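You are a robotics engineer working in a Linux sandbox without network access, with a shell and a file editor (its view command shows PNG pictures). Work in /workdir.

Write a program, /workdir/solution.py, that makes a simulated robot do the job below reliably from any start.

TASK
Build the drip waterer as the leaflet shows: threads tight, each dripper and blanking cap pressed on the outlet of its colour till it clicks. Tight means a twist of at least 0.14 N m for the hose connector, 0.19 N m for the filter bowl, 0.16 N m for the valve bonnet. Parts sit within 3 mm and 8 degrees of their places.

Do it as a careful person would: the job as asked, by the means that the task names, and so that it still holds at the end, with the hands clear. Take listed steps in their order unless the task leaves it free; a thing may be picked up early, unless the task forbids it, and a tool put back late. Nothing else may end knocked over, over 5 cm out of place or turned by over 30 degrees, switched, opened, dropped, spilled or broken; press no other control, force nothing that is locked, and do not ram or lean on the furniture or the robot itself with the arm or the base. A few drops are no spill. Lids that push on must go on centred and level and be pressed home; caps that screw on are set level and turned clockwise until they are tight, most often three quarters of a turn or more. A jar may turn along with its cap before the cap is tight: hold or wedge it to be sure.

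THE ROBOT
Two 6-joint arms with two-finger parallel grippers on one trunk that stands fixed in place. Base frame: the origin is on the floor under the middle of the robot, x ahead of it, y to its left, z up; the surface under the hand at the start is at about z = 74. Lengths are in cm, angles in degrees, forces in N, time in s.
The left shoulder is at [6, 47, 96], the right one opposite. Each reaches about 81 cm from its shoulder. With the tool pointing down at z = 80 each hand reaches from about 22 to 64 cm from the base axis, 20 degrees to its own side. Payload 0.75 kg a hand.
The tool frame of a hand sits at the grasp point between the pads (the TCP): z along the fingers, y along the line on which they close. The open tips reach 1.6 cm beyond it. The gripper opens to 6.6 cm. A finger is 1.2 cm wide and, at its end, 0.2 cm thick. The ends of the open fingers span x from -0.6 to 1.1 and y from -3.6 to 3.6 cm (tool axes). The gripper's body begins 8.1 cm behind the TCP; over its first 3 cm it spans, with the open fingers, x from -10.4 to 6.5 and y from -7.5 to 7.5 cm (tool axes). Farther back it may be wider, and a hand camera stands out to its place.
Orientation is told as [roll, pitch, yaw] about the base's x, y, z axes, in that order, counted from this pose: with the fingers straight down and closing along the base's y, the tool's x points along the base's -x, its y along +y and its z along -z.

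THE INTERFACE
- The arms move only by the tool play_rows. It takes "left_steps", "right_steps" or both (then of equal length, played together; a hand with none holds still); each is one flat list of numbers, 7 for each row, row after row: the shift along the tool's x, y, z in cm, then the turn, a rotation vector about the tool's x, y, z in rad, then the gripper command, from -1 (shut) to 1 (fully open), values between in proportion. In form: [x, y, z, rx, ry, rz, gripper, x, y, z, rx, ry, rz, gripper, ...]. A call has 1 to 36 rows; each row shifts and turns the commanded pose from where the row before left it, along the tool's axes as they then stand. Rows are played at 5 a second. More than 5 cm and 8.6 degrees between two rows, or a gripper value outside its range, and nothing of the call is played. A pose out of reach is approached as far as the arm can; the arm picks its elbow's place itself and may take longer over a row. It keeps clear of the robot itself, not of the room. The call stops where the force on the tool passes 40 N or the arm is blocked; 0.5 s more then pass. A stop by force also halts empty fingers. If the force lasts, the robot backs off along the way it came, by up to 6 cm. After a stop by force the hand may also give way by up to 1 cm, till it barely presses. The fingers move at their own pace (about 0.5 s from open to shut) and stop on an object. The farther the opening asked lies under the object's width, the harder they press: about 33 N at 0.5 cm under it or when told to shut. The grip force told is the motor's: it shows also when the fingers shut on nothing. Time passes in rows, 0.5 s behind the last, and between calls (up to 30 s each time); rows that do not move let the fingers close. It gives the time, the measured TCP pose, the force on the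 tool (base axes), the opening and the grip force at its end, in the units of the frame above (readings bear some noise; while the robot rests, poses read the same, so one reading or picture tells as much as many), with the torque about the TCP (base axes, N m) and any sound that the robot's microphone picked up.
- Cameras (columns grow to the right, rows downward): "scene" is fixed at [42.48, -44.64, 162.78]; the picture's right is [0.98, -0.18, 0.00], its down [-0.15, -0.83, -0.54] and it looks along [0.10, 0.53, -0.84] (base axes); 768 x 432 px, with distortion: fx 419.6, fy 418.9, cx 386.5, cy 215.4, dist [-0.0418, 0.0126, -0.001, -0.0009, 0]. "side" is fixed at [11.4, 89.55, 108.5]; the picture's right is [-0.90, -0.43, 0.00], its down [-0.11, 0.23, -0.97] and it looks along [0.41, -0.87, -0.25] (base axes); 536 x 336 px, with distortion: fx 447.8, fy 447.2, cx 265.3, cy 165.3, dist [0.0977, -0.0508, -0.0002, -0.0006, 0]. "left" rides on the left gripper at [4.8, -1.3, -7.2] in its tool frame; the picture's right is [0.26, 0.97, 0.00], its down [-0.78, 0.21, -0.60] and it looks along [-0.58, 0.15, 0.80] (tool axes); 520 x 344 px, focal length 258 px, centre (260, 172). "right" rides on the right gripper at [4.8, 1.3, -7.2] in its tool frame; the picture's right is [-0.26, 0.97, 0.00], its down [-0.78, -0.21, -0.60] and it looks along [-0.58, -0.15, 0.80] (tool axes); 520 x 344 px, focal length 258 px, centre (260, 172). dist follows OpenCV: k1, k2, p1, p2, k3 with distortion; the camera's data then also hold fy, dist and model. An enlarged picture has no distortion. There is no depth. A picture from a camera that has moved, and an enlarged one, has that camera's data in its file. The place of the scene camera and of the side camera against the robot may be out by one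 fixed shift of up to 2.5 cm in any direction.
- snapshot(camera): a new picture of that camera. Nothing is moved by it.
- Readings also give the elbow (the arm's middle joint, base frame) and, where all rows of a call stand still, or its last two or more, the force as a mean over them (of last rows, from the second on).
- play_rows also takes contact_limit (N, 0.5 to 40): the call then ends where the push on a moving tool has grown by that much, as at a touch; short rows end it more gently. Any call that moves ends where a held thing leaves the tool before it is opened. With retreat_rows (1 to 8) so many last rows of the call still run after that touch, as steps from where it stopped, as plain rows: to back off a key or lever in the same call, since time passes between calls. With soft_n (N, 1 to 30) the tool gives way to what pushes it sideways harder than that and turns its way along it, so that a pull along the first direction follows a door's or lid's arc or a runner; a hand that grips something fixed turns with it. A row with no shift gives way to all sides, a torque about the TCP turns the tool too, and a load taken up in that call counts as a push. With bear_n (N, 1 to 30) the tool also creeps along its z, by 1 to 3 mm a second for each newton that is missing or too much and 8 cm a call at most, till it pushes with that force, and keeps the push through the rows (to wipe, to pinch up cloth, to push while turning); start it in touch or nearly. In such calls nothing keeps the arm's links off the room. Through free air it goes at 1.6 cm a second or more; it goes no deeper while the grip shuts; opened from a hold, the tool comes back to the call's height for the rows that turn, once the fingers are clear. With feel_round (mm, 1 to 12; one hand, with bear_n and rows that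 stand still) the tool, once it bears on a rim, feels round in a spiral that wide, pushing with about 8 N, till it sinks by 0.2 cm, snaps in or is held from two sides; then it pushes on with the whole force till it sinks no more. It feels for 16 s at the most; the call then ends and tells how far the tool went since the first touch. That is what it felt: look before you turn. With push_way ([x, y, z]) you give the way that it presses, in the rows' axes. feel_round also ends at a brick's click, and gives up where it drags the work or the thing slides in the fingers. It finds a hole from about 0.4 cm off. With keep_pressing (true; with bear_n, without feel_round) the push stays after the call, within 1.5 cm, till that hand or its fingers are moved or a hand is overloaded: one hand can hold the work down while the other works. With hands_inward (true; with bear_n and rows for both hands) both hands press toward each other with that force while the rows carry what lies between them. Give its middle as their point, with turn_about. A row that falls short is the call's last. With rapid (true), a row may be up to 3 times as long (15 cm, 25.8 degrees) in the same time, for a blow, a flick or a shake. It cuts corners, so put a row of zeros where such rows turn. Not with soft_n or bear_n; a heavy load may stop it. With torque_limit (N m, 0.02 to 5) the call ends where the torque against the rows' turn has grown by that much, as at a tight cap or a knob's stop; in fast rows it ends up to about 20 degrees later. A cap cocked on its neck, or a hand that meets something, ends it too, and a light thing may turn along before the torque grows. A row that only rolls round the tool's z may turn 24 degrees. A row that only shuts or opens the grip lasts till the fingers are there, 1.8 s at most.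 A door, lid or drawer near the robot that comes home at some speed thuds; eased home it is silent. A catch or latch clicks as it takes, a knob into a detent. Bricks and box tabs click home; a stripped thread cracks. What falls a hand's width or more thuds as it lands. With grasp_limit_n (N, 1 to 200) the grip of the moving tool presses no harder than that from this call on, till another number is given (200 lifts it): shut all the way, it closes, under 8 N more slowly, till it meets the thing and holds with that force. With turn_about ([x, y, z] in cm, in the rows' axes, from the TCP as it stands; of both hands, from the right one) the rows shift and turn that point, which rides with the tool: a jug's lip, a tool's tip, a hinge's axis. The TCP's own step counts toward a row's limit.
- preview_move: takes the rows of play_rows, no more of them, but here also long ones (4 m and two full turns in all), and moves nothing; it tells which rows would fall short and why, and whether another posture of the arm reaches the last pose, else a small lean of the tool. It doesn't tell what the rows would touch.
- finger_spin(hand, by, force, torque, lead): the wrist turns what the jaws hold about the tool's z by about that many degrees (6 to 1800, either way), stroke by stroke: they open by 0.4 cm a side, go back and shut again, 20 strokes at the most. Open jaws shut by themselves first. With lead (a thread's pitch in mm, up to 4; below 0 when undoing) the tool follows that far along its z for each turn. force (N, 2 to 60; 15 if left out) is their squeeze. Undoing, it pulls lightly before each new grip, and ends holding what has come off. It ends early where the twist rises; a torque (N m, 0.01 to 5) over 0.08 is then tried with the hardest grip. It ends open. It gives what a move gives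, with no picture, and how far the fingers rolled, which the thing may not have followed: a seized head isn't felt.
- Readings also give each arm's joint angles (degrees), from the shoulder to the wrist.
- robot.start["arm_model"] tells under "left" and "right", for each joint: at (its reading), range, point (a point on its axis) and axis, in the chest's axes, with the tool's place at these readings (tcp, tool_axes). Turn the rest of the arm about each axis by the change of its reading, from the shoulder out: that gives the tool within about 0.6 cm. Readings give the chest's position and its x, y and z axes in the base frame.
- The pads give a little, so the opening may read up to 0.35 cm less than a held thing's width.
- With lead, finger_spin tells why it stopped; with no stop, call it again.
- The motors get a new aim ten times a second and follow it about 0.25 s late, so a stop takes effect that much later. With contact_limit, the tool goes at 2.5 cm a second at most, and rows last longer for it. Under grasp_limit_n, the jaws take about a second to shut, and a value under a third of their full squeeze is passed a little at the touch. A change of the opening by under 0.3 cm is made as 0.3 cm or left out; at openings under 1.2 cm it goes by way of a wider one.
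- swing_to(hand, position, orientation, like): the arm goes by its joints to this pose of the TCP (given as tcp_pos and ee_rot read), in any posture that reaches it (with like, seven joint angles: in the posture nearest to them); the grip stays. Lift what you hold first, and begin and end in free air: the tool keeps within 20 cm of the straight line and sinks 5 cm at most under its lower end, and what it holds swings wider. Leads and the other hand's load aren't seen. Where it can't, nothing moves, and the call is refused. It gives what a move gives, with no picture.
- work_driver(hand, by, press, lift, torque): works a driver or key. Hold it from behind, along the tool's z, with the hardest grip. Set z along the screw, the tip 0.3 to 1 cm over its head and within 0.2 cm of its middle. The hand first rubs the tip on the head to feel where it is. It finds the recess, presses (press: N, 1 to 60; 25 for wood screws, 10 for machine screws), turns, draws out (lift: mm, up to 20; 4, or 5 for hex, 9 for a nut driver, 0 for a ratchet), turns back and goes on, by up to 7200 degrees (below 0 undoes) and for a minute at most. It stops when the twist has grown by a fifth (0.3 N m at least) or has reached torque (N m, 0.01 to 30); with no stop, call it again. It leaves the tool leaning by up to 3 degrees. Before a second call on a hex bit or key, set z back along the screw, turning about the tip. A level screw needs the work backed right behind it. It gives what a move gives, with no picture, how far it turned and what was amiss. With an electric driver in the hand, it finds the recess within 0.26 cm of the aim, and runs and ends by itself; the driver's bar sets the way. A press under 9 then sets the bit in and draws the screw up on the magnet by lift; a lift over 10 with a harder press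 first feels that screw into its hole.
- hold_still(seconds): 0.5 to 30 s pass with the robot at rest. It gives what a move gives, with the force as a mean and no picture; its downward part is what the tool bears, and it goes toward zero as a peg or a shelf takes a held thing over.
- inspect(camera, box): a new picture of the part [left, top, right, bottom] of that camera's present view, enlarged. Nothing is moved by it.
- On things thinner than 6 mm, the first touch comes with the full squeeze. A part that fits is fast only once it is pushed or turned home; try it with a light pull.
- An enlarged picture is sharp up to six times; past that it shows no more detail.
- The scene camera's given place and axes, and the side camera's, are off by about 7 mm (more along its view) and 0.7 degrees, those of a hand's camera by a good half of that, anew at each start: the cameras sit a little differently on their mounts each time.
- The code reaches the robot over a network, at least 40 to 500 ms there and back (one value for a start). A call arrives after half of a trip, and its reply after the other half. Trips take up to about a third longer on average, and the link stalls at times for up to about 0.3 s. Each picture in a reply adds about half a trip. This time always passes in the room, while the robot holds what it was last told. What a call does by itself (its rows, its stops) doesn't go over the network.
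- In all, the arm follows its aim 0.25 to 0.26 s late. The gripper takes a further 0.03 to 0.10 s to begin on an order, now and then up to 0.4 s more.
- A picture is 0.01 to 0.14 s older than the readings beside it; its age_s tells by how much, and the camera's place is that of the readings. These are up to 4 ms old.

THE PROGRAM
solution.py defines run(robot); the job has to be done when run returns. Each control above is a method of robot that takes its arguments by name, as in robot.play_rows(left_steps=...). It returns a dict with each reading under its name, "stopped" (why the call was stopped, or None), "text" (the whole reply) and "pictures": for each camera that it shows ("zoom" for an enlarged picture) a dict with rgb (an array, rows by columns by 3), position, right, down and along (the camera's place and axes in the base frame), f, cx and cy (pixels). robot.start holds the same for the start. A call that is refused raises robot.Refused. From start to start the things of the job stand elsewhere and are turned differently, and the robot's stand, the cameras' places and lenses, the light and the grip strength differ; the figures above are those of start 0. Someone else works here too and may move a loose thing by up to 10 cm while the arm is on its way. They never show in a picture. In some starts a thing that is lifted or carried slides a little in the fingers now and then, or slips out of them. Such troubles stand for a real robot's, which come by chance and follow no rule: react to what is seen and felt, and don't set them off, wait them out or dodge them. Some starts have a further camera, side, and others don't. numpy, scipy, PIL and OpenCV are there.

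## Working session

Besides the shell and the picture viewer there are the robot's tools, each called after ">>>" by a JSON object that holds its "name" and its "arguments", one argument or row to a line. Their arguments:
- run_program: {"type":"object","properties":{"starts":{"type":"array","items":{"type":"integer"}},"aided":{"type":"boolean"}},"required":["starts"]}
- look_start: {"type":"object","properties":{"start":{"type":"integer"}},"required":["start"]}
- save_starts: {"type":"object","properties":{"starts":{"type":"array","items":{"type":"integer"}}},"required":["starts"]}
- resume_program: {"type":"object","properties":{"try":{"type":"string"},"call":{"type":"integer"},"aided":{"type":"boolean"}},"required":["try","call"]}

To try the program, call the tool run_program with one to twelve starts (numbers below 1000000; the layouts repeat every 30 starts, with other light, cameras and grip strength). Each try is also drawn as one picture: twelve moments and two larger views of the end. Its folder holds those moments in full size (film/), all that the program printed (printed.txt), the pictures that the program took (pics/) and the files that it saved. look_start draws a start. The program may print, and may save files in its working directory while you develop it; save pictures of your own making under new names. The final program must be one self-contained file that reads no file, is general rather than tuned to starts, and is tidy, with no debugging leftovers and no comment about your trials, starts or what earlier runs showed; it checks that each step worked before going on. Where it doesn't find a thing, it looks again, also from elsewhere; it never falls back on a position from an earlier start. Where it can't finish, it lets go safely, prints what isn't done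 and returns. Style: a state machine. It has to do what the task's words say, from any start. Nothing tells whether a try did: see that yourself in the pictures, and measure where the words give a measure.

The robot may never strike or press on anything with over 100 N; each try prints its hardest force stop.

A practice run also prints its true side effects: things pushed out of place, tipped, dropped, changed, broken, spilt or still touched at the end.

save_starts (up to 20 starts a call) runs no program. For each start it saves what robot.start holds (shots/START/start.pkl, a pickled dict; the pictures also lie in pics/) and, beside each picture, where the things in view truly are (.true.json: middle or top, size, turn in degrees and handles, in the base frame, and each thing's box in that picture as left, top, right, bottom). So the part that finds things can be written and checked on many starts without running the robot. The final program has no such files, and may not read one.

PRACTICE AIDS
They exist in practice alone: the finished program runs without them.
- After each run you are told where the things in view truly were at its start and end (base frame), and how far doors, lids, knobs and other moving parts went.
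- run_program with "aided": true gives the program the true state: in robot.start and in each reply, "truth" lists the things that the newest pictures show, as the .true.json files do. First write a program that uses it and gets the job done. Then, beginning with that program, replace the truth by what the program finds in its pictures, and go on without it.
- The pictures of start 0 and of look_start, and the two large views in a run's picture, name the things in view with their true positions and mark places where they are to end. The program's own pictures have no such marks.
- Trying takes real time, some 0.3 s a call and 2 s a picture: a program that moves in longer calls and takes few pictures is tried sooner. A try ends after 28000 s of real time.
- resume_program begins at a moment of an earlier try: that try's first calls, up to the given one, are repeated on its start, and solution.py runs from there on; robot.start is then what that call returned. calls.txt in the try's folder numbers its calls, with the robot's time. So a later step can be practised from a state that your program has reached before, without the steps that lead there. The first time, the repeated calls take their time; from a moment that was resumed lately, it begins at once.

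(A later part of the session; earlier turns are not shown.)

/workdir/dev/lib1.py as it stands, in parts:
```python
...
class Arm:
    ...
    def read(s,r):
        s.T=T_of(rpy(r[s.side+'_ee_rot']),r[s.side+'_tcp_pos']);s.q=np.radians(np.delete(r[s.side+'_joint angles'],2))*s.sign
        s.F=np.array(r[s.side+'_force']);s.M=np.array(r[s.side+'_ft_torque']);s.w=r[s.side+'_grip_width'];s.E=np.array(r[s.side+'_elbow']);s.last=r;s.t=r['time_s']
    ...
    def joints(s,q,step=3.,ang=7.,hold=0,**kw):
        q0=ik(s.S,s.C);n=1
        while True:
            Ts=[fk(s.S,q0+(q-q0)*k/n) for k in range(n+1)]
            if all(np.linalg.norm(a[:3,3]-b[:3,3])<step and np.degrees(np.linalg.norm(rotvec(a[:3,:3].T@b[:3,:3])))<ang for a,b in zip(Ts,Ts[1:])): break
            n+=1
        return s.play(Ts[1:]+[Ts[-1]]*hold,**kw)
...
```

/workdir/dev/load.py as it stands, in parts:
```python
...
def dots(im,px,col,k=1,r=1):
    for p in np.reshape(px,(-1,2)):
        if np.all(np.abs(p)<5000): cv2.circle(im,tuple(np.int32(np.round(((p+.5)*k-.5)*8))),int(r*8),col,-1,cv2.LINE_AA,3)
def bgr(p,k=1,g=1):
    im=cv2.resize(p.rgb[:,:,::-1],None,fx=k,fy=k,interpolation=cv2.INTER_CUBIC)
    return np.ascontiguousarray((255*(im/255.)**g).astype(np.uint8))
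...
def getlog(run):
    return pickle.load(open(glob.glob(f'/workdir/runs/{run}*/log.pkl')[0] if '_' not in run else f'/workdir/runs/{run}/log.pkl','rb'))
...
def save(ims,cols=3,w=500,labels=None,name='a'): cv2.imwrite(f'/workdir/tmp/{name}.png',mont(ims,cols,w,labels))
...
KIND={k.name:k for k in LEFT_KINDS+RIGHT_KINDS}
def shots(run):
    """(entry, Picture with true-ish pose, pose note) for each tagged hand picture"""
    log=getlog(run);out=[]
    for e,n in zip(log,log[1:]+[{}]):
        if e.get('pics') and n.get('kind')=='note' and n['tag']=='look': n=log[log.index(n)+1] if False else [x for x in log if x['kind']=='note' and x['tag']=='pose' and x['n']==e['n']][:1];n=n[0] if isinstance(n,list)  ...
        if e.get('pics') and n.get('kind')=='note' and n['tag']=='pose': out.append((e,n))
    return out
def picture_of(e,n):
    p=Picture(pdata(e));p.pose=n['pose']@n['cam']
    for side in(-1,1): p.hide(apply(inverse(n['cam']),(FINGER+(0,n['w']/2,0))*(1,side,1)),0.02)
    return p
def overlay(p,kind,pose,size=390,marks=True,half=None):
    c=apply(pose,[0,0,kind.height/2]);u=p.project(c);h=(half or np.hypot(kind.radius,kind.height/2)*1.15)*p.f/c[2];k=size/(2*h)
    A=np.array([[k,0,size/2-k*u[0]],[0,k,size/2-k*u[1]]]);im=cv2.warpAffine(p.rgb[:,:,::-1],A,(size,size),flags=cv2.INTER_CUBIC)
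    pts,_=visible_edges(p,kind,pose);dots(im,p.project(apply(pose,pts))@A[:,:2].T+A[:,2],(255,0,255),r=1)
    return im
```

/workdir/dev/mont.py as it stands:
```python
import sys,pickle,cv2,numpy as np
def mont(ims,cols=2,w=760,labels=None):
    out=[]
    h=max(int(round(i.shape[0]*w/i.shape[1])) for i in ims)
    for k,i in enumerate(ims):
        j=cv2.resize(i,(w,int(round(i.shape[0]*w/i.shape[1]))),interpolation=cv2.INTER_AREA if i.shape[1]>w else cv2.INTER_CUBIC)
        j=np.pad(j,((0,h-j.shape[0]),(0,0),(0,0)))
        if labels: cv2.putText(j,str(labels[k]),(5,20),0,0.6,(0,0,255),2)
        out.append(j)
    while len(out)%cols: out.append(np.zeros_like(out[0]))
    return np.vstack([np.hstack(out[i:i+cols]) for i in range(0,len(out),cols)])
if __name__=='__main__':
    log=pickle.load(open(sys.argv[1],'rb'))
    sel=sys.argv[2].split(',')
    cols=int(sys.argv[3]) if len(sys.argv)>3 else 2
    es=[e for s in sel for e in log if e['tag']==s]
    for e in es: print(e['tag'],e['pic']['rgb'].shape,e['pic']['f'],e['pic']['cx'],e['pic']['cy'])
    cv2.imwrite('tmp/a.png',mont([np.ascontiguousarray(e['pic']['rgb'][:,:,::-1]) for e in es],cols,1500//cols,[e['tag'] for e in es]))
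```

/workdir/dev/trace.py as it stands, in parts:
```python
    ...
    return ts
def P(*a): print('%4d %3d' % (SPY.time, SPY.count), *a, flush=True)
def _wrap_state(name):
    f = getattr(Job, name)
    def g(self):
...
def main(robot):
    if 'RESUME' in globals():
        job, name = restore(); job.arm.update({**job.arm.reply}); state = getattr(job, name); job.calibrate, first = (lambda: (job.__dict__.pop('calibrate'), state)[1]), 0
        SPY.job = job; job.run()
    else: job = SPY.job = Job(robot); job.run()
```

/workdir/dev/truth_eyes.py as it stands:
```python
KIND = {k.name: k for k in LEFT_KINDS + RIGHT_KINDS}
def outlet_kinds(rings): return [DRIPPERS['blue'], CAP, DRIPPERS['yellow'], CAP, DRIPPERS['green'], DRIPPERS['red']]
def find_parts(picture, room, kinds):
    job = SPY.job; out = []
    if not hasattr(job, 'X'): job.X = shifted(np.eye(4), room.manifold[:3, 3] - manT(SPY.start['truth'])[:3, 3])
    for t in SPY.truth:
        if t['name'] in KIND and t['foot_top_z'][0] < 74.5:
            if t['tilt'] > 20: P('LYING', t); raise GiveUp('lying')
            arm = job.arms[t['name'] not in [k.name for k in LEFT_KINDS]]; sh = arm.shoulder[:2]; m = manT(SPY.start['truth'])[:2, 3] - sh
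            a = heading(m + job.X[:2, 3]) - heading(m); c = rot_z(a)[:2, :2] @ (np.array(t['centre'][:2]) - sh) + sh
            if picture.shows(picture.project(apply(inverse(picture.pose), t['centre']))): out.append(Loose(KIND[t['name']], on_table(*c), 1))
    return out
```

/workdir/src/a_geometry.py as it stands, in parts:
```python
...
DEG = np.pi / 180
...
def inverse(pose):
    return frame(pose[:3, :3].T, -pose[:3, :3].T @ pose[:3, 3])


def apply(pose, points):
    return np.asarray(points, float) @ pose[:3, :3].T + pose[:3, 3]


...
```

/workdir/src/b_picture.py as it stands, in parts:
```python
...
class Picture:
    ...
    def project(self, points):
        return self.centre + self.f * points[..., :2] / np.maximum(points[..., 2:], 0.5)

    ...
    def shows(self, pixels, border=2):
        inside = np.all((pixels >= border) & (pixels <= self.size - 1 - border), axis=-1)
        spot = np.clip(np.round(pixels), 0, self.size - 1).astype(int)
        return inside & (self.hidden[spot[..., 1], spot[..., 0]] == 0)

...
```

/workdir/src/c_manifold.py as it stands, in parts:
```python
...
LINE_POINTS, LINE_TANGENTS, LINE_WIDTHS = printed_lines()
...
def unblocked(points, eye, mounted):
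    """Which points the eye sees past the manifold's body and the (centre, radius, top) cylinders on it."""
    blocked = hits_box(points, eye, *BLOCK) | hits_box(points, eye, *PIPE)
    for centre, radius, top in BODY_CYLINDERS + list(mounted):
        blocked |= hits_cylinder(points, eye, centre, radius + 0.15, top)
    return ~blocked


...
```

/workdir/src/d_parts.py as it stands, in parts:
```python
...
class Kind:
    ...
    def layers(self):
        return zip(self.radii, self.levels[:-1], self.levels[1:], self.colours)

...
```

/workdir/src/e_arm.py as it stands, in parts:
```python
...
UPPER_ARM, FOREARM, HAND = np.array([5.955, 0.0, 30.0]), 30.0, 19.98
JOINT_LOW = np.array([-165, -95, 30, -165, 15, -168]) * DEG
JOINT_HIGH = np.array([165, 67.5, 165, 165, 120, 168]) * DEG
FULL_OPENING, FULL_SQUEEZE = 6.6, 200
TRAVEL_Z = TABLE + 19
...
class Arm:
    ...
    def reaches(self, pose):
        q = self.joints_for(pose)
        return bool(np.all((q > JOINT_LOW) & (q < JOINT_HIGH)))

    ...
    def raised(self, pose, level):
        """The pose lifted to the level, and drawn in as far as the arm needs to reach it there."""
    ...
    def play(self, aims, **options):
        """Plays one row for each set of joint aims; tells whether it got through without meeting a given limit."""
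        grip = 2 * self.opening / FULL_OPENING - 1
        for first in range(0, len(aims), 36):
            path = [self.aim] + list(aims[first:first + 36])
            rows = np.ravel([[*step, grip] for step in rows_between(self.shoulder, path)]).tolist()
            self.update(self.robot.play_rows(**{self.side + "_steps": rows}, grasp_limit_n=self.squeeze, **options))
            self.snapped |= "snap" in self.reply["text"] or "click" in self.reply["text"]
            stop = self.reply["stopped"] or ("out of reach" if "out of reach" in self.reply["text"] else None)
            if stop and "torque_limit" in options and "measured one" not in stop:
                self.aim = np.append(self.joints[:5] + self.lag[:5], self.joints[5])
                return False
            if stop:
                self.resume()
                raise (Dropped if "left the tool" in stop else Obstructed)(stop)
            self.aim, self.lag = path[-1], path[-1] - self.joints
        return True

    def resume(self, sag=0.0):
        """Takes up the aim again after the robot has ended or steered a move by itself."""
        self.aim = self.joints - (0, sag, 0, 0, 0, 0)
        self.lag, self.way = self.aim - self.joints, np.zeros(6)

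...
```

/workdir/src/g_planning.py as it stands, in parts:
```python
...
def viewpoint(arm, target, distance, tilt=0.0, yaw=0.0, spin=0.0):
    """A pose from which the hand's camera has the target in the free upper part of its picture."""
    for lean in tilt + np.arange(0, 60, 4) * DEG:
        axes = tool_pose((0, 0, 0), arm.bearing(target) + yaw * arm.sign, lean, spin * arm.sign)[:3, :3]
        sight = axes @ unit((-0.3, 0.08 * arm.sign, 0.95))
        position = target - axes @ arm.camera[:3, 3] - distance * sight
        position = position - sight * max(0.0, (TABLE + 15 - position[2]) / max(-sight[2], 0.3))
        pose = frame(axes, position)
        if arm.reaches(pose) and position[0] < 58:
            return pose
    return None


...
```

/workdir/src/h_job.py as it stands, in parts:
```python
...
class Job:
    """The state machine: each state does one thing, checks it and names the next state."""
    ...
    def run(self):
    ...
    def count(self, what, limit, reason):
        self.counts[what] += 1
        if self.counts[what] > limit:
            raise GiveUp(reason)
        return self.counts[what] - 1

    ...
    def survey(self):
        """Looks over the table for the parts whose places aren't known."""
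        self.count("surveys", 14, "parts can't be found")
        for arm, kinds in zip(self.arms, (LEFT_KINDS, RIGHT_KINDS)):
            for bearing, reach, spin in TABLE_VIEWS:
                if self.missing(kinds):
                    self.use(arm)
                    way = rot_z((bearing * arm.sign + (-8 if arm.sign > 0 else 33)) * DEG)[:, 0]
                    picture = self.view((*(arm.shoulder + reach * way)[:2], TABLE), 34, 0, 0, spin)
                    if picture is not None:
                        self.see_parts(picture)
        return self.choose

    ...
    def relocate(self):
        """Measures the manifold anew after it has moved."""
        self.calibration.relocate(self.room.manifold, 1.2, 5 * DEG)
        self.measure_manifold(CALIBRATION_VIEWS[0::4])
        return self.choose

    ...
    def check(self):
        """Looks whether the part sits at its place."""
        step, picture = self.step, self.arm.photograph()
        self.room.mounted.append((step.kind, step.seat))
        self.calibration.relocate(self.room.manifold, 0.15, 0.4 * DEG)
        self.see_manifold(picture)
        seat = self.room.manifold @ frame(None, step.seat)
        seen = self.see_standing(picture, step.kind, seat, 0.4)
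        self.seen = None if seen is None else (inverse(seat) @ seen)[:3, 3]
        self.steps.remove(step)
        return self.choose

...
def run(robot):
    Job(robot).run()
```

```bash
cd /workdir; python3 - <<'E'
import re
def sub(f,a,b):
    s=open(f).read();assert s.count(a)==1,(f,a,s.count(a));open(f,'w').write(s.replace(a,b))
sub('src/e_arm.py','''            if stop and "torque_limit" in options and "measured one" not in stop:
                self.aim = np.append(self.joints[:5] + self.lag[:5], self.joints[5])
                return False
            if stop:
                self.resume()
''','''            if stop:
                self.resume()
                if "torque grew" in stop:
                    return False
''')
sub('src/e_arm.py','JOINT_LOW = np.array([-165, -95, 30, -165, 15, -168]) * DEG','JOINT_LOW = np.array([-165, -95, 30, -100, 20, -168]) * DEG')
sub('src/e_arm.py','JOINT_HIGH = np.array([165, 67.5, 165, 165, 120, 168]) * DEG','JOINT_HIGH = np.array([165, 67.5, 165, 100, 120, 168]) * DEG')
sub('src/g_planning.py','''    for lean in tilt + np.arange(0, 60, 4) * DEG:''','''    for lean in np.arange(tilt, 45 * DEG, 4 * DEG):''')
sub('src/g_planning.py','''if arm.reaches(pose) and position[0] < 58:''','''if arm.reaches(pose) and arm.reaches(arm.raised(pose, TRAVEL_Z)) and position[0] < 58:''')
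sub('src/h_job.py','''        self.room.mounted.append((step.kind, step.seat))
        self.calibration.relocate(self.room.manifold, 0.15, 0.4 * DEG)''','''        self.room.mounted.append((step.kind, step.seat))
        self.calibration.relocate(self.room.manifold, 0.4, 1.2 * DEG)''')
sub('dev/trace.py',"def P(*a): print('%4d %3d' % (SPY.time, SPY.count), *a, flush=True)","""def P(*a):
    with open('trace.txt', 'a') as f: print('%4d %3d' % (SPY.time, SPY.count), *a, file=f)
    if a[0] in ('!!', 'LYING'): print('%d' % SPY.count, ' '.join(map(str, a))[:110], flush=True)""")
sub('dev/trace.py',"    else: job = SPY.job = Job(robot); job.run()","    else: job = SPY.job = Job(robot); job.run()\n    print('left:', len(job.steps), {k: v for k, v in job.counts.items() if isinstance(k, str)})")
sub('src/h_job.py','self.count("surveys", 14,','self.count("surveys", 5,')
E
dev/build.sh dev/harness.py dev/truth_eyes.py dev/trace.py
```

```text
1785 solution.py
```

>>> {"name": "run_program", "arguments": {
  "starts": [2,14,5,26],
  "aided": true
}}

```text
start 2: the program ran to its end; ended at 1064 s after 740 calls; force stops 0; side effects: dw cactus is still touched; picture: runs/021_start2/film.png
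truly, at the start (base frame, cm): drip manifold middle [51.2, 9.6, 77.5], turned -89.0 degrees; filter screen middle [37.4, 35.7, 76.6], turned -84.0 degrees; valve piston middle [67.4, 31.6, 75.7], turned -56.0 degrees; valve spring middle [54.5, 41.6, 75.0], turned -55.0 degrees; filter bowl middle [52.9, 49.8, 77.1], turned -105.0 degrees; valve bonnet middle [65.1, 51.5, 76.5], turned -92.0 degrees; hose connector middle [46.9, 36.9, 76.1], turned -118.0 degrees; blue dripper middle [59.4, -22.1, 75.5], turned -108.0 degrees; yellow dripper middle [48.2, -13.4, 75.5], turned -118.0 degrees; green dripper middle [47.6, -28.2, 75.5], turned -120.0 degrees; red dripper middle [41.5, -11.4, 75.5], turned -67.0 degrees; blanking cap middle [55.8, -17.4, 74.9], turned -102.0 degrees; blanking cap middle [55.2, -31.1, 74.9], turned -73.0 degrees
truly, at the end (base frame, cm): drip manifold middle [41.8, 9.4, 77.5], turned -81.0 degrees; filter screen middle [40.6, 17.3, 82.4], turned -98.0 degrees; valve piston middle [41.6, 10.6, 81.5], turned -78.0 degrees; valve spring middle [41.6, 10.7, 83.2], turned -98.0 degrees; filter bowl middle [40.6, 17.4, 82.9], turned -139.0 degrees; valve bonnet middle [41.7, 10.6, 82.4], turned -144.0 degrees; hose connector middle [39.6, 24.1, 82.0], turned -156.0 degrees; blue dripper middle [45.2, 4.9, 81.4], turned -81.0 degrees; yellow dripper middle [46.5, -4.2, 81.4], turned -113.0 degrees; green dripper middle [40.7, -0.4, 81.4], turned -91.0 degrees; red dripper middle [42.3, -4.5, 82.5], turned -102.0 degrees; blanking cap middle [55.8, -17.4, 74.9], turned -102.0 degrees; blanking cap middle [55.2, -31.1, 74.9], turned -73.0 degrees; drip waterer leaflet middle [79.1, 1.7, 87.3], turned -104.0 degrees
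738 !! set_down red dripper GiveUp there is no room to set down the red dripper
Not finished: there is no room to set down the red dripper. Not done: red dripper, blanking cap, blanking cap.
740 !! set_down red dripper GiveUp there is no room to set down the red dripper
left: 3 {'states': 92, 'surveys': 1, 'pulls': 1, 'approaches': 11}

start 14: the program ran to its end; ended at 1009 s after 651 calls; force stops 0; side effects: none; picture: runs/021_start14/film.png
truly, at the start (base frame, cm): drip manifold middle [60.2, 9.1, 77.5], turned -88.0 degrees; filter screen middle [45.5, 42.8, 76.6], turned -117.0 degrees; valve piston middle [54.5, 32.9, 75.7], turned -56.0 degrees; valve spring middle [50.9, 43.1, 75.0], turned -72.0 degrees; filter bowl middle [47.5, 51.5, 77.1], turned -76.0 degrees; valve bonnet middle [63.8, 41.8, 76.5], turned -69.0 degrees; hose connector middle [39.8, 32.7, 76.1], turned -129.0 degrees; blue dripper middle [63.4, -21.4, 75.5], turned -118.0 degrees; yellow dripper middle [40.5, -4.6, 75.5], turned -72.0 degrees; green dripper middle [50.2, -17.5, 75.5], turned -88.0 degrees; red dripper middle [52.3, -26.7, 75.5], turned -63.0 degrees; blanking cap middle [45.8, -10.8, 74.9], turned -66.0 degrees; blanking cap middle [52.1, -21.9, 74.9], turned -111.0 degrees
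truly, at the end (base frame, cm): drip manifold middle [44.2, 6.5, 77.5], turned -77.0 degrees; filter screen middle [42.4, 14.2, 82.4], turned -151.0 degrees; valve piston middle [43.9, 7.6, 81.5], turned -118.0 degrees; valve spring middle [43.8, 7.7, 83.2], turned -113.0 degrees; filter bowl middle [42.4, 14.3, 82.9], turned -116.0 degrees; valve bonnet middle [43.9, 7.7, 82.4], turned -106.0 degrees; hose connector middle [52.6, 31.9, 76.1], turned -121.0 degrees; blue dripper middle [63.4, -21.4, 75.5], turned -118.0 degrees; yellow dripper middle [34.9, -14.4, 75.5], turned -75.0 degrees; green dripper middle [50.2, -17.5, 75.5], turned -88.0 degrees; red dripper middle [52.3, -26.7, 75.5], turned -63.0 degrees; blanking cap middle [43.1, -22.2, 74.9], turned -74.0 degrees; blanking cap middle [52.1, -21.9, 74.9], turned -111.0 degrees
635 !! lost_manifold hose connector GiveUp the manifold can't be seen
Not finished: the manifold can't be seen. Not done: hose connector, blue dripper, yellow dripper, green dripper, red dripper, blanking cap, blanking cap.
left: 7 {'states': 94, 'surveys': 2, 'moves': 2, 'approaches': 14, 'pulls': 1, 'lost': 5}

start 5: the program ran to its end; ended at 1193 s after 633 calls; force stops 0; side effects: none; picture: runs/021_start5/film.png
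truly, at the start (base frame, cm): drip manifold middle [55.1, 17.4, 77.5], turned -101.0 degrees; filter screen middle [48.9, 54.0, 76.6], turned -68.0 degrees; valve piston middle [55.4, 45.4, 75.7], turned -60.0 degrees; valve spring middle [55.8, 39.5, 75.0], turned -98.0 degrees; filter bowl middle [52.1, 63.6, 77.1], turned -115.0 degrees; valve bonnet middle [60.9, 60.9, 76.5], turned -122.0 degrees; hose connector middle [45.2, 46.5, 76.1], turned -122.0 degrees; blue dripper middle [64.7, -4.8, 75.5], turned -109.0 degrees; yellow dripper middle [38.6, 0.7, 75.5], turned -102.0 degrees; green dripper middle [62.4, -23.6, 75.5], turned -63.0 degrees; red dripper middle [36.7, -6.0, 75.5], turned -91.0 degrees; blanking cap middle [49.8, -3.7, 74.9], turned -76.0 degrees; blanking cap middle [55.6, -20.7, 74.9], turned -110.0 degrees
truly, at the end (base frame, cm): drip manifold middle [42.5, 8.0, 77.5], turned -86.0 degrees; filter screen middle [41.9, 15.9, 82.4], turned -115.0 degrees; valve piston middle [42.4, 9.2, 81.5], turned -98.0 degrees; valve spring middle [42.3, 9.2, 83.2], turned -130.0 degrees; filter bowl middle [42.0, 16.0, 82.9], turned -167.0 degrees; valve bonnet middle [42.5, 9.2, 82.4], turned 102.0 degrees; hose connector middle [41.5, 22.8, 82.0], turned 179.0 degrees; blue dripper middle [64.7, -4.8, 75.5], turned -109.0 degrees; yellow dripper middle [35.0, -16.1, 75.5], turned -111.0 degrees; green dripper middle [51.9, -30.3, 75.5], turned -22.0 degrees; red dripper middle [36.1, -6.0, 75.5], turned -97.0 degrees; blanking cap middle [47.1, -19.8, 74.9], turned -88.0 degrees; blanking cap middle [55.6, -20.7, 74.9], turned -110.0 degrees
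617 !! set_down green dripper GiveUp there is no room to set down the green dripper
Not finished: there is no room to set down the green dripper. Not done: blue dripper, yellow dripper, green dripper, red dripper, blanking cap, blanking cap.
left: 6 {'states': 70, 'surveys': 1, 'moves': 2, 'approaches': 9, 'pulls': 2}

start 26: the program ran to its end; ended at 1172 s after 699 calls; force stops 1, the hardest at 40 N; side effects: none; picture: runs/021_start26/film.png
truly, at the start (base frame, cm): drip manifold middle [49.4, 15.0, 77.5], turned -86.0 degrees; filter screen middle [55.1, 40.6, 76.6], turned -98.0 degrees; valve piston middle [63.3, 40.8, 75.7], turned -96.0 degrees; valve spring middle [53.4, 50.9, 75.0], turned -125.0 degrees; filter bowl middle [40.2, 54.9, 77.1], turned -57.0 degrees; valve bonnet middle [68.5, 54.6, 76.5], turned -116.0 degrees; hose connector middle [36.2, 27.8, 76.1], turned -130.0 degrees; blue dripper middle [64.0, -14.6, 75.5], turned -129.0 degrees; yellow dripper middle [36.4, -4.5, 75.5], turned -71.0 degrees; green dripper middle [39.8, -14.6, 75.5], turned -73.0 degrees; red dripper middle [48.7, -12.0, 75.5], turned -92.0 degrees; blanking cap middle [56.8, -11.9, 74.9], turned -61.0 degrees; blanking cap middle [51.5, -20.6, 74.9], turned -85.0 degrees
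truly, at the end (base frame, cm): drip manifold middle [41.3, 10.1, 77.5], turned -79.0 degrees; filter screen middle [39.8, 17.9, 82.4], turned -129.0 degrees; valve piston middle [41.1, 11.3, 81.5], turned -95.0 degrees; valve spring middle [41.1, 11.4, 83.2], turned -170.0 degrees; filter bowl middle [39.8, 18.0, 82.9], turned -106.0 degrees; valve bonnet middle [41.1, 11.3, 82.4], turned -168.0 degrees; hose connector middle [38.6, 24.7, 82.0], turned -144.0 degrees; blue dripper middle [44.9, 5.7, 81.5], turned -110.0 degrees; yellow dripper middle [36.4, -4.5, 75.5], turned -71.0 degrees; green dripper middle [39.8, -14.6, 75.5], turned -73.0 degrees; red dripper middle [48.7, -12.0, 75.5], turned -92.0 degrees; blanking cap middle [56.8, -11.9, 74.9], turned -61.0 degrees; blanking cap middle [51.5, -20.6, 74.9], turned -85.0 degrees
695 !! press blue dripper GiveUp the blue dripper doesn't click
Not finished: the blue dripper doesn't click. Not done: blue dripper, yellow dripper, green dripper, red dripper, blanking cap, blanking cap.
left: 6 {'states': 69, 'surveys': 1, 'moves': 1, 'approaches': 9, 'pulls': 1, 'lost': 1}
```

```bash
cd /workdir; tail -n +17 runs/021_start2/trace.txt | cut -c1-260
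```

```text
 216 162 carry > align 
 226 172 align > insert foot [ 0.08 -0.04  4.72] inhand [-0.36 -0.12 -0.41] [6.  0.3] F [ 2. -1.  4.] s0.84 m71/86 set1:0.02 s0.81 m71/94 set3:0.00 s0.81 m69/92
 234 177 insert > screw  s0.83 m44/51
 322 209 screw > check  set3:0.06 |0.06 |0.11 |0.11 |-0.28! 0.28 0.35 0.38 0.38
 322 211 check > choose seen [ 0.01 -0.08  0.04] m72/81 s0.83
 322 211 choose > approach valve piston -> seat tilt 20 az 9 at [67.49 31.97]
 333 219 approach > take  s0.96
 344 226 take > carry w 1.69 held-plan [0.04 0.   0.27] set3:0.05
 344 226 carry > set_down 
 360 238 set_down > choose  s0.92 s0.89 set1:0.39
 360 238 choose > approach valve piston -> seat tilt 0 az 0 at [55.11 34.32]
 369 246 approach > take  s0.84
 379 252 take > carry w 1.69 held-plan [-0.03  0.    0.04] set2:0.09
 385 255 carry > align 
 412 277 align > insert foot [0.09 0.04 1.64] inhand [ 0.05 -0.07 -0.14] [1.1 0.9] F [ 3. -3.  2.] s0.91 m65/89 set5:0.05 s0.88 m65/83 set2:0.05 s0.90 m59/74 set2:0.04 s0.89 m66/84 set3:0.06 s0.88 m63/81
 419 282 insert > check  s0.62 m48/64
 420 284 check > choose seen [ 0.04  0.09 -0.16] m50/53 s0.69
 420 284 choose > approach valve spring -> seat tilt 0 az 0 at [54.53 41.89]
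 431 292 approach > take  s0.61
 438 296 take > carry w 1.41 held-plan [0.09 0.   0.03] set1:0.07
 445 299 carry > align 
 474 322 align > insert foot [0.08 0.02 1.27] inhand [ 0.23 -0.02 -0.43] [-0.5 -0.4] F [-0.  0.  3.] s0.70 m72/100 set4:0.03 s0.66 m78/100 set2:0.04 s0.66 m79/100 set4:0.06 s0.61 m77/102 set3:0.03 s0.73 m77/101
 479 327 insert > check  s0.68 m72/95
 480 329 check > choose seen [ 0.03  0.01 -0.1 ] m56/65 s0.86
 480 329 choose > approach valve bonnet -> seat tilt 14 az 0 at [65.07 51.85]
 491 337 approach > take  s0.88
 498 341 take > carry w 3.44 held-plan [0.22 0.   0.18] set1:0.05
 506 344 carry > align 
 522 359 align > insert foot [ 0.04 -0.03  4.28] inhand [ 0.38 -0.1   0.1 ] [-1.9  0.6] F [ 3. -2.  4.] s0.86 m59/83 set3:0.05 s0.85 m60/77 set2:0.04 s0.86 m57/73 set2:0.04 s0.85 m58/75
 530 364 insert > screw  s0.90 m35/44
 605 394 screw > check  set2:0.02 |0.08 |0.10 |0.08 |-0.24! 0.29 0.33 0.35
 606 396 check > choose seen [-0.05 -0.07  0.11] m65/75 s0.88
 606 396 choose > approach hose connector -> seat tilt 0 az 0 at [46.96 37.14]
 616 404 approach > take  s0.77
 626 410 take > carry w 3.15 held-plan [0.17 0.   0.12] set2:0.05
 632 413 carry > align 
 647 425 align > insert foot [ 0.08 -0.02  0.98] inhand [ 0.12 -0.07 -0.2 ] [-3.  -0.1] F [1. 0. 3.] s0.80 m47/53 set4:0.06 s0.82 m41/46 set2:0.04 s0.82 m41/47
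 653 431 insert > screw  s0.84 m39/44
 796 532 screw > check  set4:0.02 |0.06 |0.05 |0.05 |0.08 |-0.01 |0.03 |0.09 |0.17 |0.06 |0.06 |0.07 |0.04 |0.09 |0.24 0.33 0.25 0.34 0.25 |-0.30! 0.23 0.30 0.58 0.58
 796 534 check > choose seen [-0.04 -0.06  0.14] m41/46 s0.74
 796 534 choose > approach blue dripper -> seat tilt 26 az 0 at [ 59.44 -22.19]
 811 543 approach > take  s0.85
 819 548 take > carry w 2.28 held-plan [ 0.18 -0.    0.07] set2:0.03
 827 551 carry > align 
 837 561 align > insert foot [0.05 0.   1.59] inhand [ 0.02 -0.03  0.12] [0.1 0.1] F [-2. -3.  2.] s0.79 m99/110 set2:0.02 s0.81 m102/107 set2:0.05 s0.79 m99/104
 846 568 insert > align foot [ 0.04 -0.02  0.76] inhand [ 0.03 -0.03  0.13] [1.4 0.1] F [ 0.  1. -6.] s0.59 m86/89
 852 574 align > insert foot [0.04 0.04 1.5 ] inhand [ 0.03 -0.04  0.08] [3.5 0.2] F [-6. -8.  1.] s0.57 m93/96 set2:0.04 s0.60 m92/98
 857 580 insert > press foot [-0.03  0.11  0.11] inhand [ 0.02 -0.04  0.05] [4.4 0.3] F [-6. -8. 13.] s0.64 m75/81
 867 588 press > check  F20/0 F23/1 F26/4 F22/3*
 868 590 check > choose seen [-0.02  0.02 -0.02] m93/106 s0.83
 868 590 choose > approach green dripper -> seat tilt 8 az 0 at [ 47.63 -28.27]
 879 598 approach > take  s0.84
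 889 604 take > carry w 2.30 held-plan [ 0.18 -0.    0.13] set2:0.09
 896 607 carry > align 
 903 614 align > insert foot [0.04 0.02 1.4 ] inhand [ 0.09 -0.02  0.41] [-0.2 -0. ] F [1. 1. 3.] s0.73 m145/158 set3:0.03 s0.73 m127/140
 906 617 insert > press foot [ 0.04 -0.02  0.05] inhand [ 0.05 -0.01  0.48] [ 0.2 -0.1] F [ 2.  3. 11.] s0.77 m100/108
 916 625 press > check  F18/9 F17/5 F22/0 F23/0*
 917 627 check > choose seen [ 0.05 -0.06  0.09] m116/136 s0.72
 917 627 choose > approach yellow dripper -> seat tilt 8 az 0 at [ 48.26 -13.47]
 927 635 approach > take  s0.85
 936 640 take > carry w 2.30 held-plan [ 0.07 -0.    0.  ] set2:0.09
 942 643 carry > align 
 958 656 align > insert foot [ 0.   -0.01  1.55] inhand [ 0.02 -0.03  0.05] [-0.1  0.4] F [0. 1. 2.] s0.84 m115/125 set5:0.06 s0.84 m94/104 set2:0.02 s0.85 m100/109
 964 662 insert > press foot [ 0.08 -0.06  0.17] inhand [-0.1  -0.03  0.13] [3.3 0.5] F [-1. -1. 14.] s0.86 m63/74
 970 667 press > check  F19/9*
 971 669 check > choose seen [ 0.02 -0.04  0.09] m79/86 s0.81
 971 669 choose > approach red dripper -> seat tilt 0 az 40 at [ 41.56 -11.46]
 981 677 approach > take  s0.79
 992 684 take > carry w 2.31 held-plan [ 0.12 -0.    0.11] set3:0.04
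 998 687 carry > align 
1006 694 align > insert foot [ 0.02 -0.07  1.74] inhand [ 0.01 -0.03  0.28] [0.5 0.3] F [-1. -0.  3.] s0.73 m54/59 set3:0.04 s0.83 m54/57
1015 701 insert > align foot [ 0.04 -0.16  1.24] inhand [-0.13  0.01  0.4 ] [2.1 0.3] F [-2. -2. -1.] s0.56 m49/51
1021 707 align > insert foot [-0.01 -0.04  1.51] inhand [-0.17 -0.    0.51] [3.9 0.6] F [2. 3. 4.] s0.78 m45/49 set2:0.04 s0.75 m56/60
1030 714 insert > align foot [-0.25  0.12  0.95] inhand [-0.06  0.04  0.45] [3.5 0.5] F [ 2.  4. -5.] s0.45 s0.40 m54/56
1061 736 align > set_down foot [ 0.67 -0.81  1.48] inhand [-1.18  0.12  0.76] [-13.4   4.7] F [-3. -2. 11.] s0.43 s0.42 m57/62 set4:0.03 s0.45 s0.49 m38/50 set2:0.06 s0.41 s0.46 m50/89 set8:1.90 s0.41 s0.54 m44/46
1062 738 !! set_down red dripper GiveUp there is no room to set down the red dripper
1064 740 !! set_down red dripper GiveUp there is no room to set down the red dripper
```

```bash
cd /workdir; grep -n "" runs/021_start14/trace.txt | sed -n '22,62p' | cut -d: -f2- | grep -v "approach > take\|carry > align" | cut -c1-230; echo; grep -v "approach > take\|carry > align" runs/021_start5/trace.txt | tail -n +3 | cut -c1-230
```

```text
 277 196 choose > approach filter bowl -> seat tilt 0 az 0 at [47.5  51.49]
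 299 210 take > carry w 4.65 held-plan [ 0.14 -0.    0.09] set3:0.04
 315 221 align > insert foot [-0.03 -0.04  4.86] inhand [0.13 0.07 0.12] [-0.8 -0.2] F [ 2. -0.  3.] s0.74 m44/53 set4:0.05 s0.78 m50/57
 324 226 insert > screw  s0.74 m59/89
 424 263 screw > check  set8:0.03 |0.09 |0.08 |0.09 |-0.37! 0.32 0.41 0.46
 425 265 check > choose seen [-0.07 -0.05  0.12] m192/228 s0.81
 425 265 choose > approach valve piston -> seat tilt 0 az 0 at [54.5  32.89]
 436 273 approach > choose  s0.12
 436 273 choose > survey 
 442 277 survey > choose 
 442 277 choose > approach valve piston -> seat tilt 20 az 9 at [62.7  30.39]
 461 290 take > carry w 1.68 held-plan [ 0.23 -0.    0.31] set3:0.03
 461 290 carry > set_down 
 479 303 set_down > choose  s0.91 s0.84 set2:0.05
 479 303 choose > approach valve piston -> seat tilt 0 az 0 at [54.91 33.95]
 503 319 take > carry w 1.68 held-plan [ 0.04 -0.    0.03] set5:0.11
 523 332 align > insert foot [ 0.02 -0.07  1.58] inhand [ 0.06  0.12 -0.02] [1.2 0.1] F [ 2. -2.  4.] s0.85 m37/48 set6:0.08 s0.81 m38/44
 530 337 insert > check  s0.67 m36/58
 531 339 check > choose seen [ 0.06  0.05 -0.11] m33/62 s0.70
 531 339 choose > approach valve spring -> seat tilt 0 az 0 at [50.9  43.09]
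 551 352 take > carry w 1.32 held-plan [ 0.05 -0.    0.12] set1:0.08
 585 376 align > insert foot [-0.05 -0.08  1.5 ] inhand [0.1  0.09 0.2 ] [-0.6  0.2] F [-0.  2.  2.] s0.85 m56/74 set2:0.03 s0.85 m54/66 set3:0.01 s0.83 m52/66 set2:0.03 s0.87 m54/65 set4:0.02 s0.89 m54/65
 592 381 insert > check  s0.79 m43/51
 593 383 check > choose seen [-0.01 -0.04 -0.07] m30/39 s0.85
 593 383 choose > approach valve bonnet -> seat tilt 14 az 0 at [63.8  41.79]
 614 397 take > carry w 3.54 held-plan [ 0.   -0.    0.08] set2:0.08
 627 406 align > insert foot [-0.04 -0.06  4.2 ] inhand [0.08 0.05 0.02] [-1.3  0.2] F [ 2. -1.  3.] s0.85 m69/97 set2:0.05 s0.86 m60/85
 636 411 insert > screw  s0.85 m27/34
 718 443 screw > check  set3:0.02 |0.09 |0.10 |0.08 |-0.31! 0.31 0.33 0.35
 719 445 check > choose seen [-0.01 -0.09  0.08] m93/100 s0.87
 719 445 choose > approach hose connector -> seat tilt 0 az 0 at [39.8  32.69]

 151  90 survey > choose 
 151  90 choose > approach blanking cap -> [ 47. -20.] tilt 14 az 0 at [49.81 -3.71]
 177 104 take > set_down w 1.82 held-plan [-0.04 -0.    0.14] set3:0.09
 199 118 set_down > choose  s0.88 s0.87 set1:0.19
 199 118 choose > approach yellow dripper -> [ 35. -16.] tilt 0 az 0 at [38.61  0.69]
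 228 133 take > set_down w 2.30 held-plan [ 0.   -0.    0.03] set4:0.11
 248 144 set_down > choose  s0.82 s0.85 set1:0.11
 248 144 choose > pull 
 280 160 pull > relocate  set1:0.07 m85/109 F5/27
 295 171 relocate > choose M [52.3  15.71] -97.6 lack 8.5 m192/224 m215/271 m96/114
 295 171 choose > pull 
 328 189 pull > relocate  set1:0.04 m58/76 F2/15
 343 200 relocate > choose M [43.79  7.8 ] -89.4 lack -2.3 m132/161 m149/181 m152/172
 343 200 choose > approach filter screen -> seat tilt 0 az 0 at [48.91 53.95]
 367 213 take > carry w 2.66 held-plan [-0.04 -0.    0.17] set2:0.07
 384 223 align > insert foot [0.03 0.   1.59] inhand [-0.06 -0.05  0.17] [-0.  -0.6] F [ 2. -1.  4.] s0.82 m67/78 set3:0.06 s0.79 m60/74
 394 228 insert > check  s0.57 m45/50
 395 230 check > choose seen [ 0.12  0.11 -0.15] m65/71 s0.67
 395 230 choose > approach filter bowl -> seat tilt 0 az 0 at [52.12 63.55]
 421 244 take > carry w 4.59 held-plan [ 0.03 -0.    0.1 ] set2:0.06
 437 253 align > insert foot [-0.01 -0.    4.69] inhand [ 0.14 -0.16  0.08] [-0.5  0.1] F [-2.  3.  0.] s0.83 m78/92 set2:0.05 s0.82 m73/88
 452 261 insert > screw  s0.86 m54/63
 545 295 screw > check  set2:0.05 |0.08 |0.12 |0.08 |-0.33! 0.25 0.35 0.39 0.36 0.39 0.40
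 546 297 check > choose seen [ 0.02 -0.07  0.05] m57/66 s0.84
 546 297 choose > approach valve piston -> seat tilt 0 az 0 at [55.4  45.35]
 578 313 take > carry w 1.71 held-plan [ 0.25 -0.    0.14] set5:0.04
 600 325 align > insert foot [-0.02  0.02  1.49] inhand [ 0.29 -0.12  0.04] [0.8 0.4] F [ 2. -2.  3.] s0.85 m77/101 set5:0.02 s0.86 m66/85
 609 330 insert > check  s0.66 m59/74
 610 332 check > choose seen [ 0.07  0.1  -0.09] m44/54 s0.62
 610 332 choose > approach valve spring -> seat tilt 0 az 0 at [55.79 39.45]
 635 345 take > carry w 1.43 held-plan [ 0.08 -0.    0.09] set2:0.07
 671 366 align > insert foot [0.03 0.04 1.33] inhand [ 0.26 -0.1  -0.22] [-0.7 -0.4] F [ 1. -1.  3.] s0.58 m90/118 set2:0.05 s0.77 m94/116 set6:0.08 s0.75 m95/115 set2:0.04 s0.70 m94/115
 680 371 insert > check  s0.66 m79/94
 681 373 check > choose seen [ 0.02 -0.   -0.11] m68/87 s0.80
 681 373 choose > approach valve bonnet -> seat tilt 0 az 80 at [60.91 60.84]
 714 389 take > carry w 3.47 held-plan [ 0.17 -0.    0.01] set5:0.09
 732 398 align > insert foot [ 0.03 -0.01  4.08] inhand [ 0.32 -0.14 -0.03] [ 0.1 -0.1] F [ 1. -2.  2.] s0.90 m84/102 set2:0.05 s0.88 m75/92
 743 403 insert > screw  s0.91 m62/69
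 831 434 screw > check  set2:0.07 |0.02 |0.06 |0.07 |-0.23! 0.31 0.38 0.39
 832 436 check > choose seen [ 0.01 -0.07  0.11] m107/119 s0.88
 832 436 choose > approach hose connector -> seat tilt 0 az 0 at [45.2  46.46]
 860 451 take > carry w 3.19 held-plan [ 0.12 -0.    0.14] set3:0.10
 907 478 align > insert foot [0.05 0.04 0.84] inhand [ 0.13 -0.17  0.06] [-0. -0.] F [-3.  3.  2.] s0.80 m47/82 set4:0.05 s0.79 m46/66 set2:0.04 s0.81 m46/68 set4:0.05 s0.82 m46/66 set4:0.05 s0.81 m45/69
 917 485 insert > screw  s0.80 m41/60
1084 572 screw > check  set3:0.06 |0.05 |0.08 |0.07 |0.06 |0.03 |0.12 |0.10 |0.10 |0.15 |0.11 |0.10 |-0.01 |0.08 |-0.31! 0.21 0.36 0.30 0.34 0.38
1085 574 check > choose seen [-0.05 -0.03  0.11] m70/84 s0.78
1085 574 choose > approach green dripper -> seat tilt 20 az -20 at [ 62.41 -23.61]
1122 592 take > carry w 2.30 held-plan [ 0.14 -0.    0.23] set4:0.05
1146 606 align > insert foot [-0.    0.02  1.52] inhand [0.04 0.04 0.34] [-1.  -0.1] F [0. 1. 3.] s0.71 m173/210 set3:0.06 s0.75 m116/137 set2:0.04 s0.71 m120/138
1157 613 insert > align foot [-0.25  0.28  1.03] inhand [ 0.65 -0.01  0.97] [-2.6  0.4] F [ 1.  2. -6.] s0.45 s0.48 m111/127
1159 615 align > set_down foot [-0.69  0.69  1.23] inhand [ 1.25 -0.01  1.17] [-4.1 -0.2] F [ 0.  3. -5.] s0.44 s0.47 m96/108
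1161 617 !! set_down green dripper GiveUp there is no room to set down the green dripper
1183 629 set_down > choose  s0.44 s0.47 s0.46 s0.50 s0.19 s0.48 set2:0.14
1192 633 finish > None 
```

```bash
cd /workdir; grep -v "approach > take\|carry > align" runs/021_start26/trace.txt | tail -n +3 | cut -c1-230
```

```text
 145 101 survey > choose 
 145 101 choose > approach hose connector -> [45. 42.] tilt 0 az 0 at [36.3  27.95]
 172 116 take > set_down w 3.18 held-plan [ 0.08 -0.    0.12] set3:0.10
 192 129 set_down > choose  s0.83 s0.83 set2:0.12
 192 129 choose > pull 
 225 149 pull > relocate  set2:0.13 m139/159 F6/23
 239 160 relocate > choose M [42.39  9.63] -80.8 lack -0.9 m169/194 m130/152 m186/221
 239 160 choose > approach filter screen -> seat tilt 0 az 0 at [55.13 40.84]
 266 176 take > carry w 2.69 held-plan [ 0.24 -0.    0.06] set6:0.13
 308 202 align > insert foot [ 0.01 -0.06  1.63] inhand [0.14 0.03 0.08] [-0.6  0.7] F [-0.  1.  3.] s0.73 m50/53 set4:0.06 s0.73 m49/53 set3:0.04 s0.72 m50/54 set8:0.10 s0.72 m48/52
 316 207 insert > check  s0.63 m50/73
 317 209 check > choose seen [ 0.09  0.08 -0.16] m61/81 s0.65
 317 209 choose > approach filter bowl -> seat tilt 0 az 0 at [40.16 55.07]
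 346 227 take > carry w 4.62 held-plan [ 0.06 -0.    0.14] set5:0.11
 376 247 align > insert foot [-0.03  0.01  4.8 ] inhand [0.12 0.07 0.13] [-0.8  0.1] F [ 2. -0.  3.] s0.87 m40/46 set2:0.05 s0.84 m47/51 set5:0.08 s0.84 m46/51 set2:0.04 s0.87 m46/50
 386 252 insert > screw  s0.86 m48/52
 472 283 screw > check  set3:0.06 |0.02 |0.06 |-0.01 |-0.36! 0.30 0.45 0.41
 473 285 check > choose seen [ 0.03 -0.05  0.06] m38/45 s0.87
 473 285 choose > approach valve piston -> seat tilt 20 az 0 at [63.33 41.09]
 497 299 take > carry w 1.71 held-plan [ 0.18 -0.    0.11] set3:0.05
 534 321 align > insert foot [-0.05 -0.08  1.4 ] inhand [0.24 0.12 0.11] [1.1 0.1] F [0. 0. 3.] s0.91 m104/120 set8:0.07 s0.91 m92/106 set5:0.05 s0.87 m94/106
 543 327 insert > check  s0.63 m72/84
 544 329 check > choose seen [ 0.01  0.2  -0.15] m64/83 s0.70
 544 329 choose > approach valve spring -> seat tilt 0 az 0 at [53.38 51.14]
 570 344 take > carry w 1.36 held-plan [ 0.38 -0.    0.31] set3:0.05
 596 360 align > insert foot [-0.03 -0.02  1.2 ] inhand [0.52 0.08 0.2 ] [-1.8  0. ] F [-1.  1.  1.] s0.80 m45/59 set4:0.07 s0.93 m39/47 set3:0.04 s0.91 m39/45
 603 365 insert > check  s0.84 m39/43
 604 367 check > choose seen [-0.    0.09 -0.09] m37/38 s0.78
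 604 367 choose > approach valve bonnet -> seat tilt 14 az -9 at [68.46 54.91]
 627 380 take > carry w 3.50 held-plan [ 0.1  -0.    0.46] set2:0.05
 691 418 align > insert foot [-0.05 -0.01  4.31] inhand [0.12 0.06 0.43] [-1.1 -0.1] F [ 3. -1.  4.] s0.88 m47/59 set4:0.04 s0.90 m30/39 set6:0.01 s0.89 m31/39 set8:0.18 s0.86 m32/40 set5:0.07 s0.91 m28/39 set2:0.05
 700 423 insert > screw  s0.90 m19/24
 788 458 screw > check  set5:0.03 |0.05 |0.10 |0.10 |-0.28! 0.27 0.30 0.46 0.59
 789 460 check > choose seen [-0.01 -0.08  0.13] m70/76 s0.88
 789 460 choose > approach hose connector -> seat tilt 0 az 0 at [45.13 41.89]
 814 475 take > carry w 3.18 held-plan [ 0.07 -0.    0.06] set4:0.03
 822 480 align > lost_manifold foot [0.6  0.19 2.48] inhand [-0.05  0.05  0.01] [0.1 0.1] F [1. 0. 4.] s0.83 m38/97 m38/97
 842 493 set_down > choose  s0.83 s0.81 set2:0.03
 842 493 lost_manifold > relocate 
 858 504 relocate > choose M [41.8  10.22] -79.5 lack -0.7 m182/207 m103/127 m177/205
 858 504 choose > approach hose connector -> seat tilt 0 az 0 at [54.88 39.94]
 885 520 take > carry w 3.15 held-plan [ 0.2 -0.   0.1] set6:0.06
 937 552 align > insert foot [ 0.   -0.11  0.91] inhand [0.18 0.07 0.02] [ 0.  -0.1] F [-1.  1.  1.] s0.83 m42/83 set3:0.03 s0.85 m40/57 set8:0.08 s0.84 m40/56 set1:0.03 s0.85 m40/57 set7:0.09 s0.84 m40/57
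 944 557 insert > screw  s0.84 m35/52
1093 651 screw > check  set1:0.03 |0.08 |0.00 |0.01 |0.02 |0.07 |0.07 |0.03 |0.09 |0.12 |0.10 |-0.04 |0.02 |0.09 |0.05 |-0.22! 0.28 0.35 0.22 0.36 0.34
1094 653 check > choose seen [-0.22 -0.27  0.12] m30/88 s0.78
1094 653 choose > approach blue dripper -> seat tilt 26 az -9 at [ 63.97 -14.55]
1120 667 take > carry w 2.27 held-plan [0.21 0.   0.53] set2:0.03
1142 680 align > insert foot [ 0.04 -0.06  1.4 ] inhand [ 0.33 -0.    0.52] [-0.6 -0.1] F [-1.  1.  2.] s0.88 m59/62 set6:0.08 s0.85 m78/81
1149 686 insert > press foot [-0.12  0.32 -0.91] inhand [ 0.36 -0.16 -0.87] [-3.9 -1.2] F [ 1.  3. 14.] s0.33 s0.40 m57/60
1162 695 !! press blue dripper GiveUp the blue dripper doesn't click
1171 699 finish > None  F18/5 F23/16 F23/8 F24/27 F26/17 F-1/4
```

```bash
cd /workdir; cat > dev/fits.py <<'E'
# fits.py RUN calls  : overlays of the last fit for each picture, whole picture or crop
exec(open('/workdir/dev/load.py').read())
def fit_views(run,ns,half=None,whole=False):
    log=getlog(run);ims=[];labels=[]
    for e,n in shots(run):
        if e['n'] not in ns: continue
        p=picture_of(e,n);fs=[x for x in log if x['kind']=='note' and x['tag']=='fit' and x['n']==e['n']]
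        if whole or not fs:
            im=bgr(p,1,0.8);M=inverse(p.pose)@n['M'];cyl=[(s[:2],r,s[2]+t) for k,s in n['mounted'] for r,_,t,_ in KIND[k].layers()]
            pts=LINE_POINTS[unblocked(LINE_POINTS,inverse(M)[:3,3],cyl)];px=p.project(apply(M,pts));dots(im,px[p.shows(px)],(0,0,255),r=.6)
            cs,_=cv2.findContours(p.hidden,cv2.RETR_LIST,cv2.CHAIN_APPROX_SIMPLE);cv2.drawContours(im,cs,-1,(255,0,0),1)
        else:
            f=max(fs,key=lambda x:x['s']);im=overlay(p,KIND[f['kind_']],f['T'],half=half)
        ims.append(im);labels.append(f"{e['n']} {e['tag']}")
    return ims,labels
if __name__=='__main__':
    ims=[];labels=[];whole='w' in sys.argv
    a=[x for x in sys.argv[1:] if x!='w']
    for run,sel in zip(a[::2],a[1::2]):
        ns=[]
        for p in sel.split(','):
            q=p.split('-');ns+=list(range(int(q[0]),int(q[-1])+1))
        i,l=fit_views(run,ns,3.2,whole);ims+=i;labels+=l
    save(ims,3 if whole else 4,520 if whole else 390,labels)
E
rm -f tmp/a.png; python3 dev/fits.py 021_start2 555-580 021_start26 678-686 021_start5 604-615
```

```text
(no output)
```

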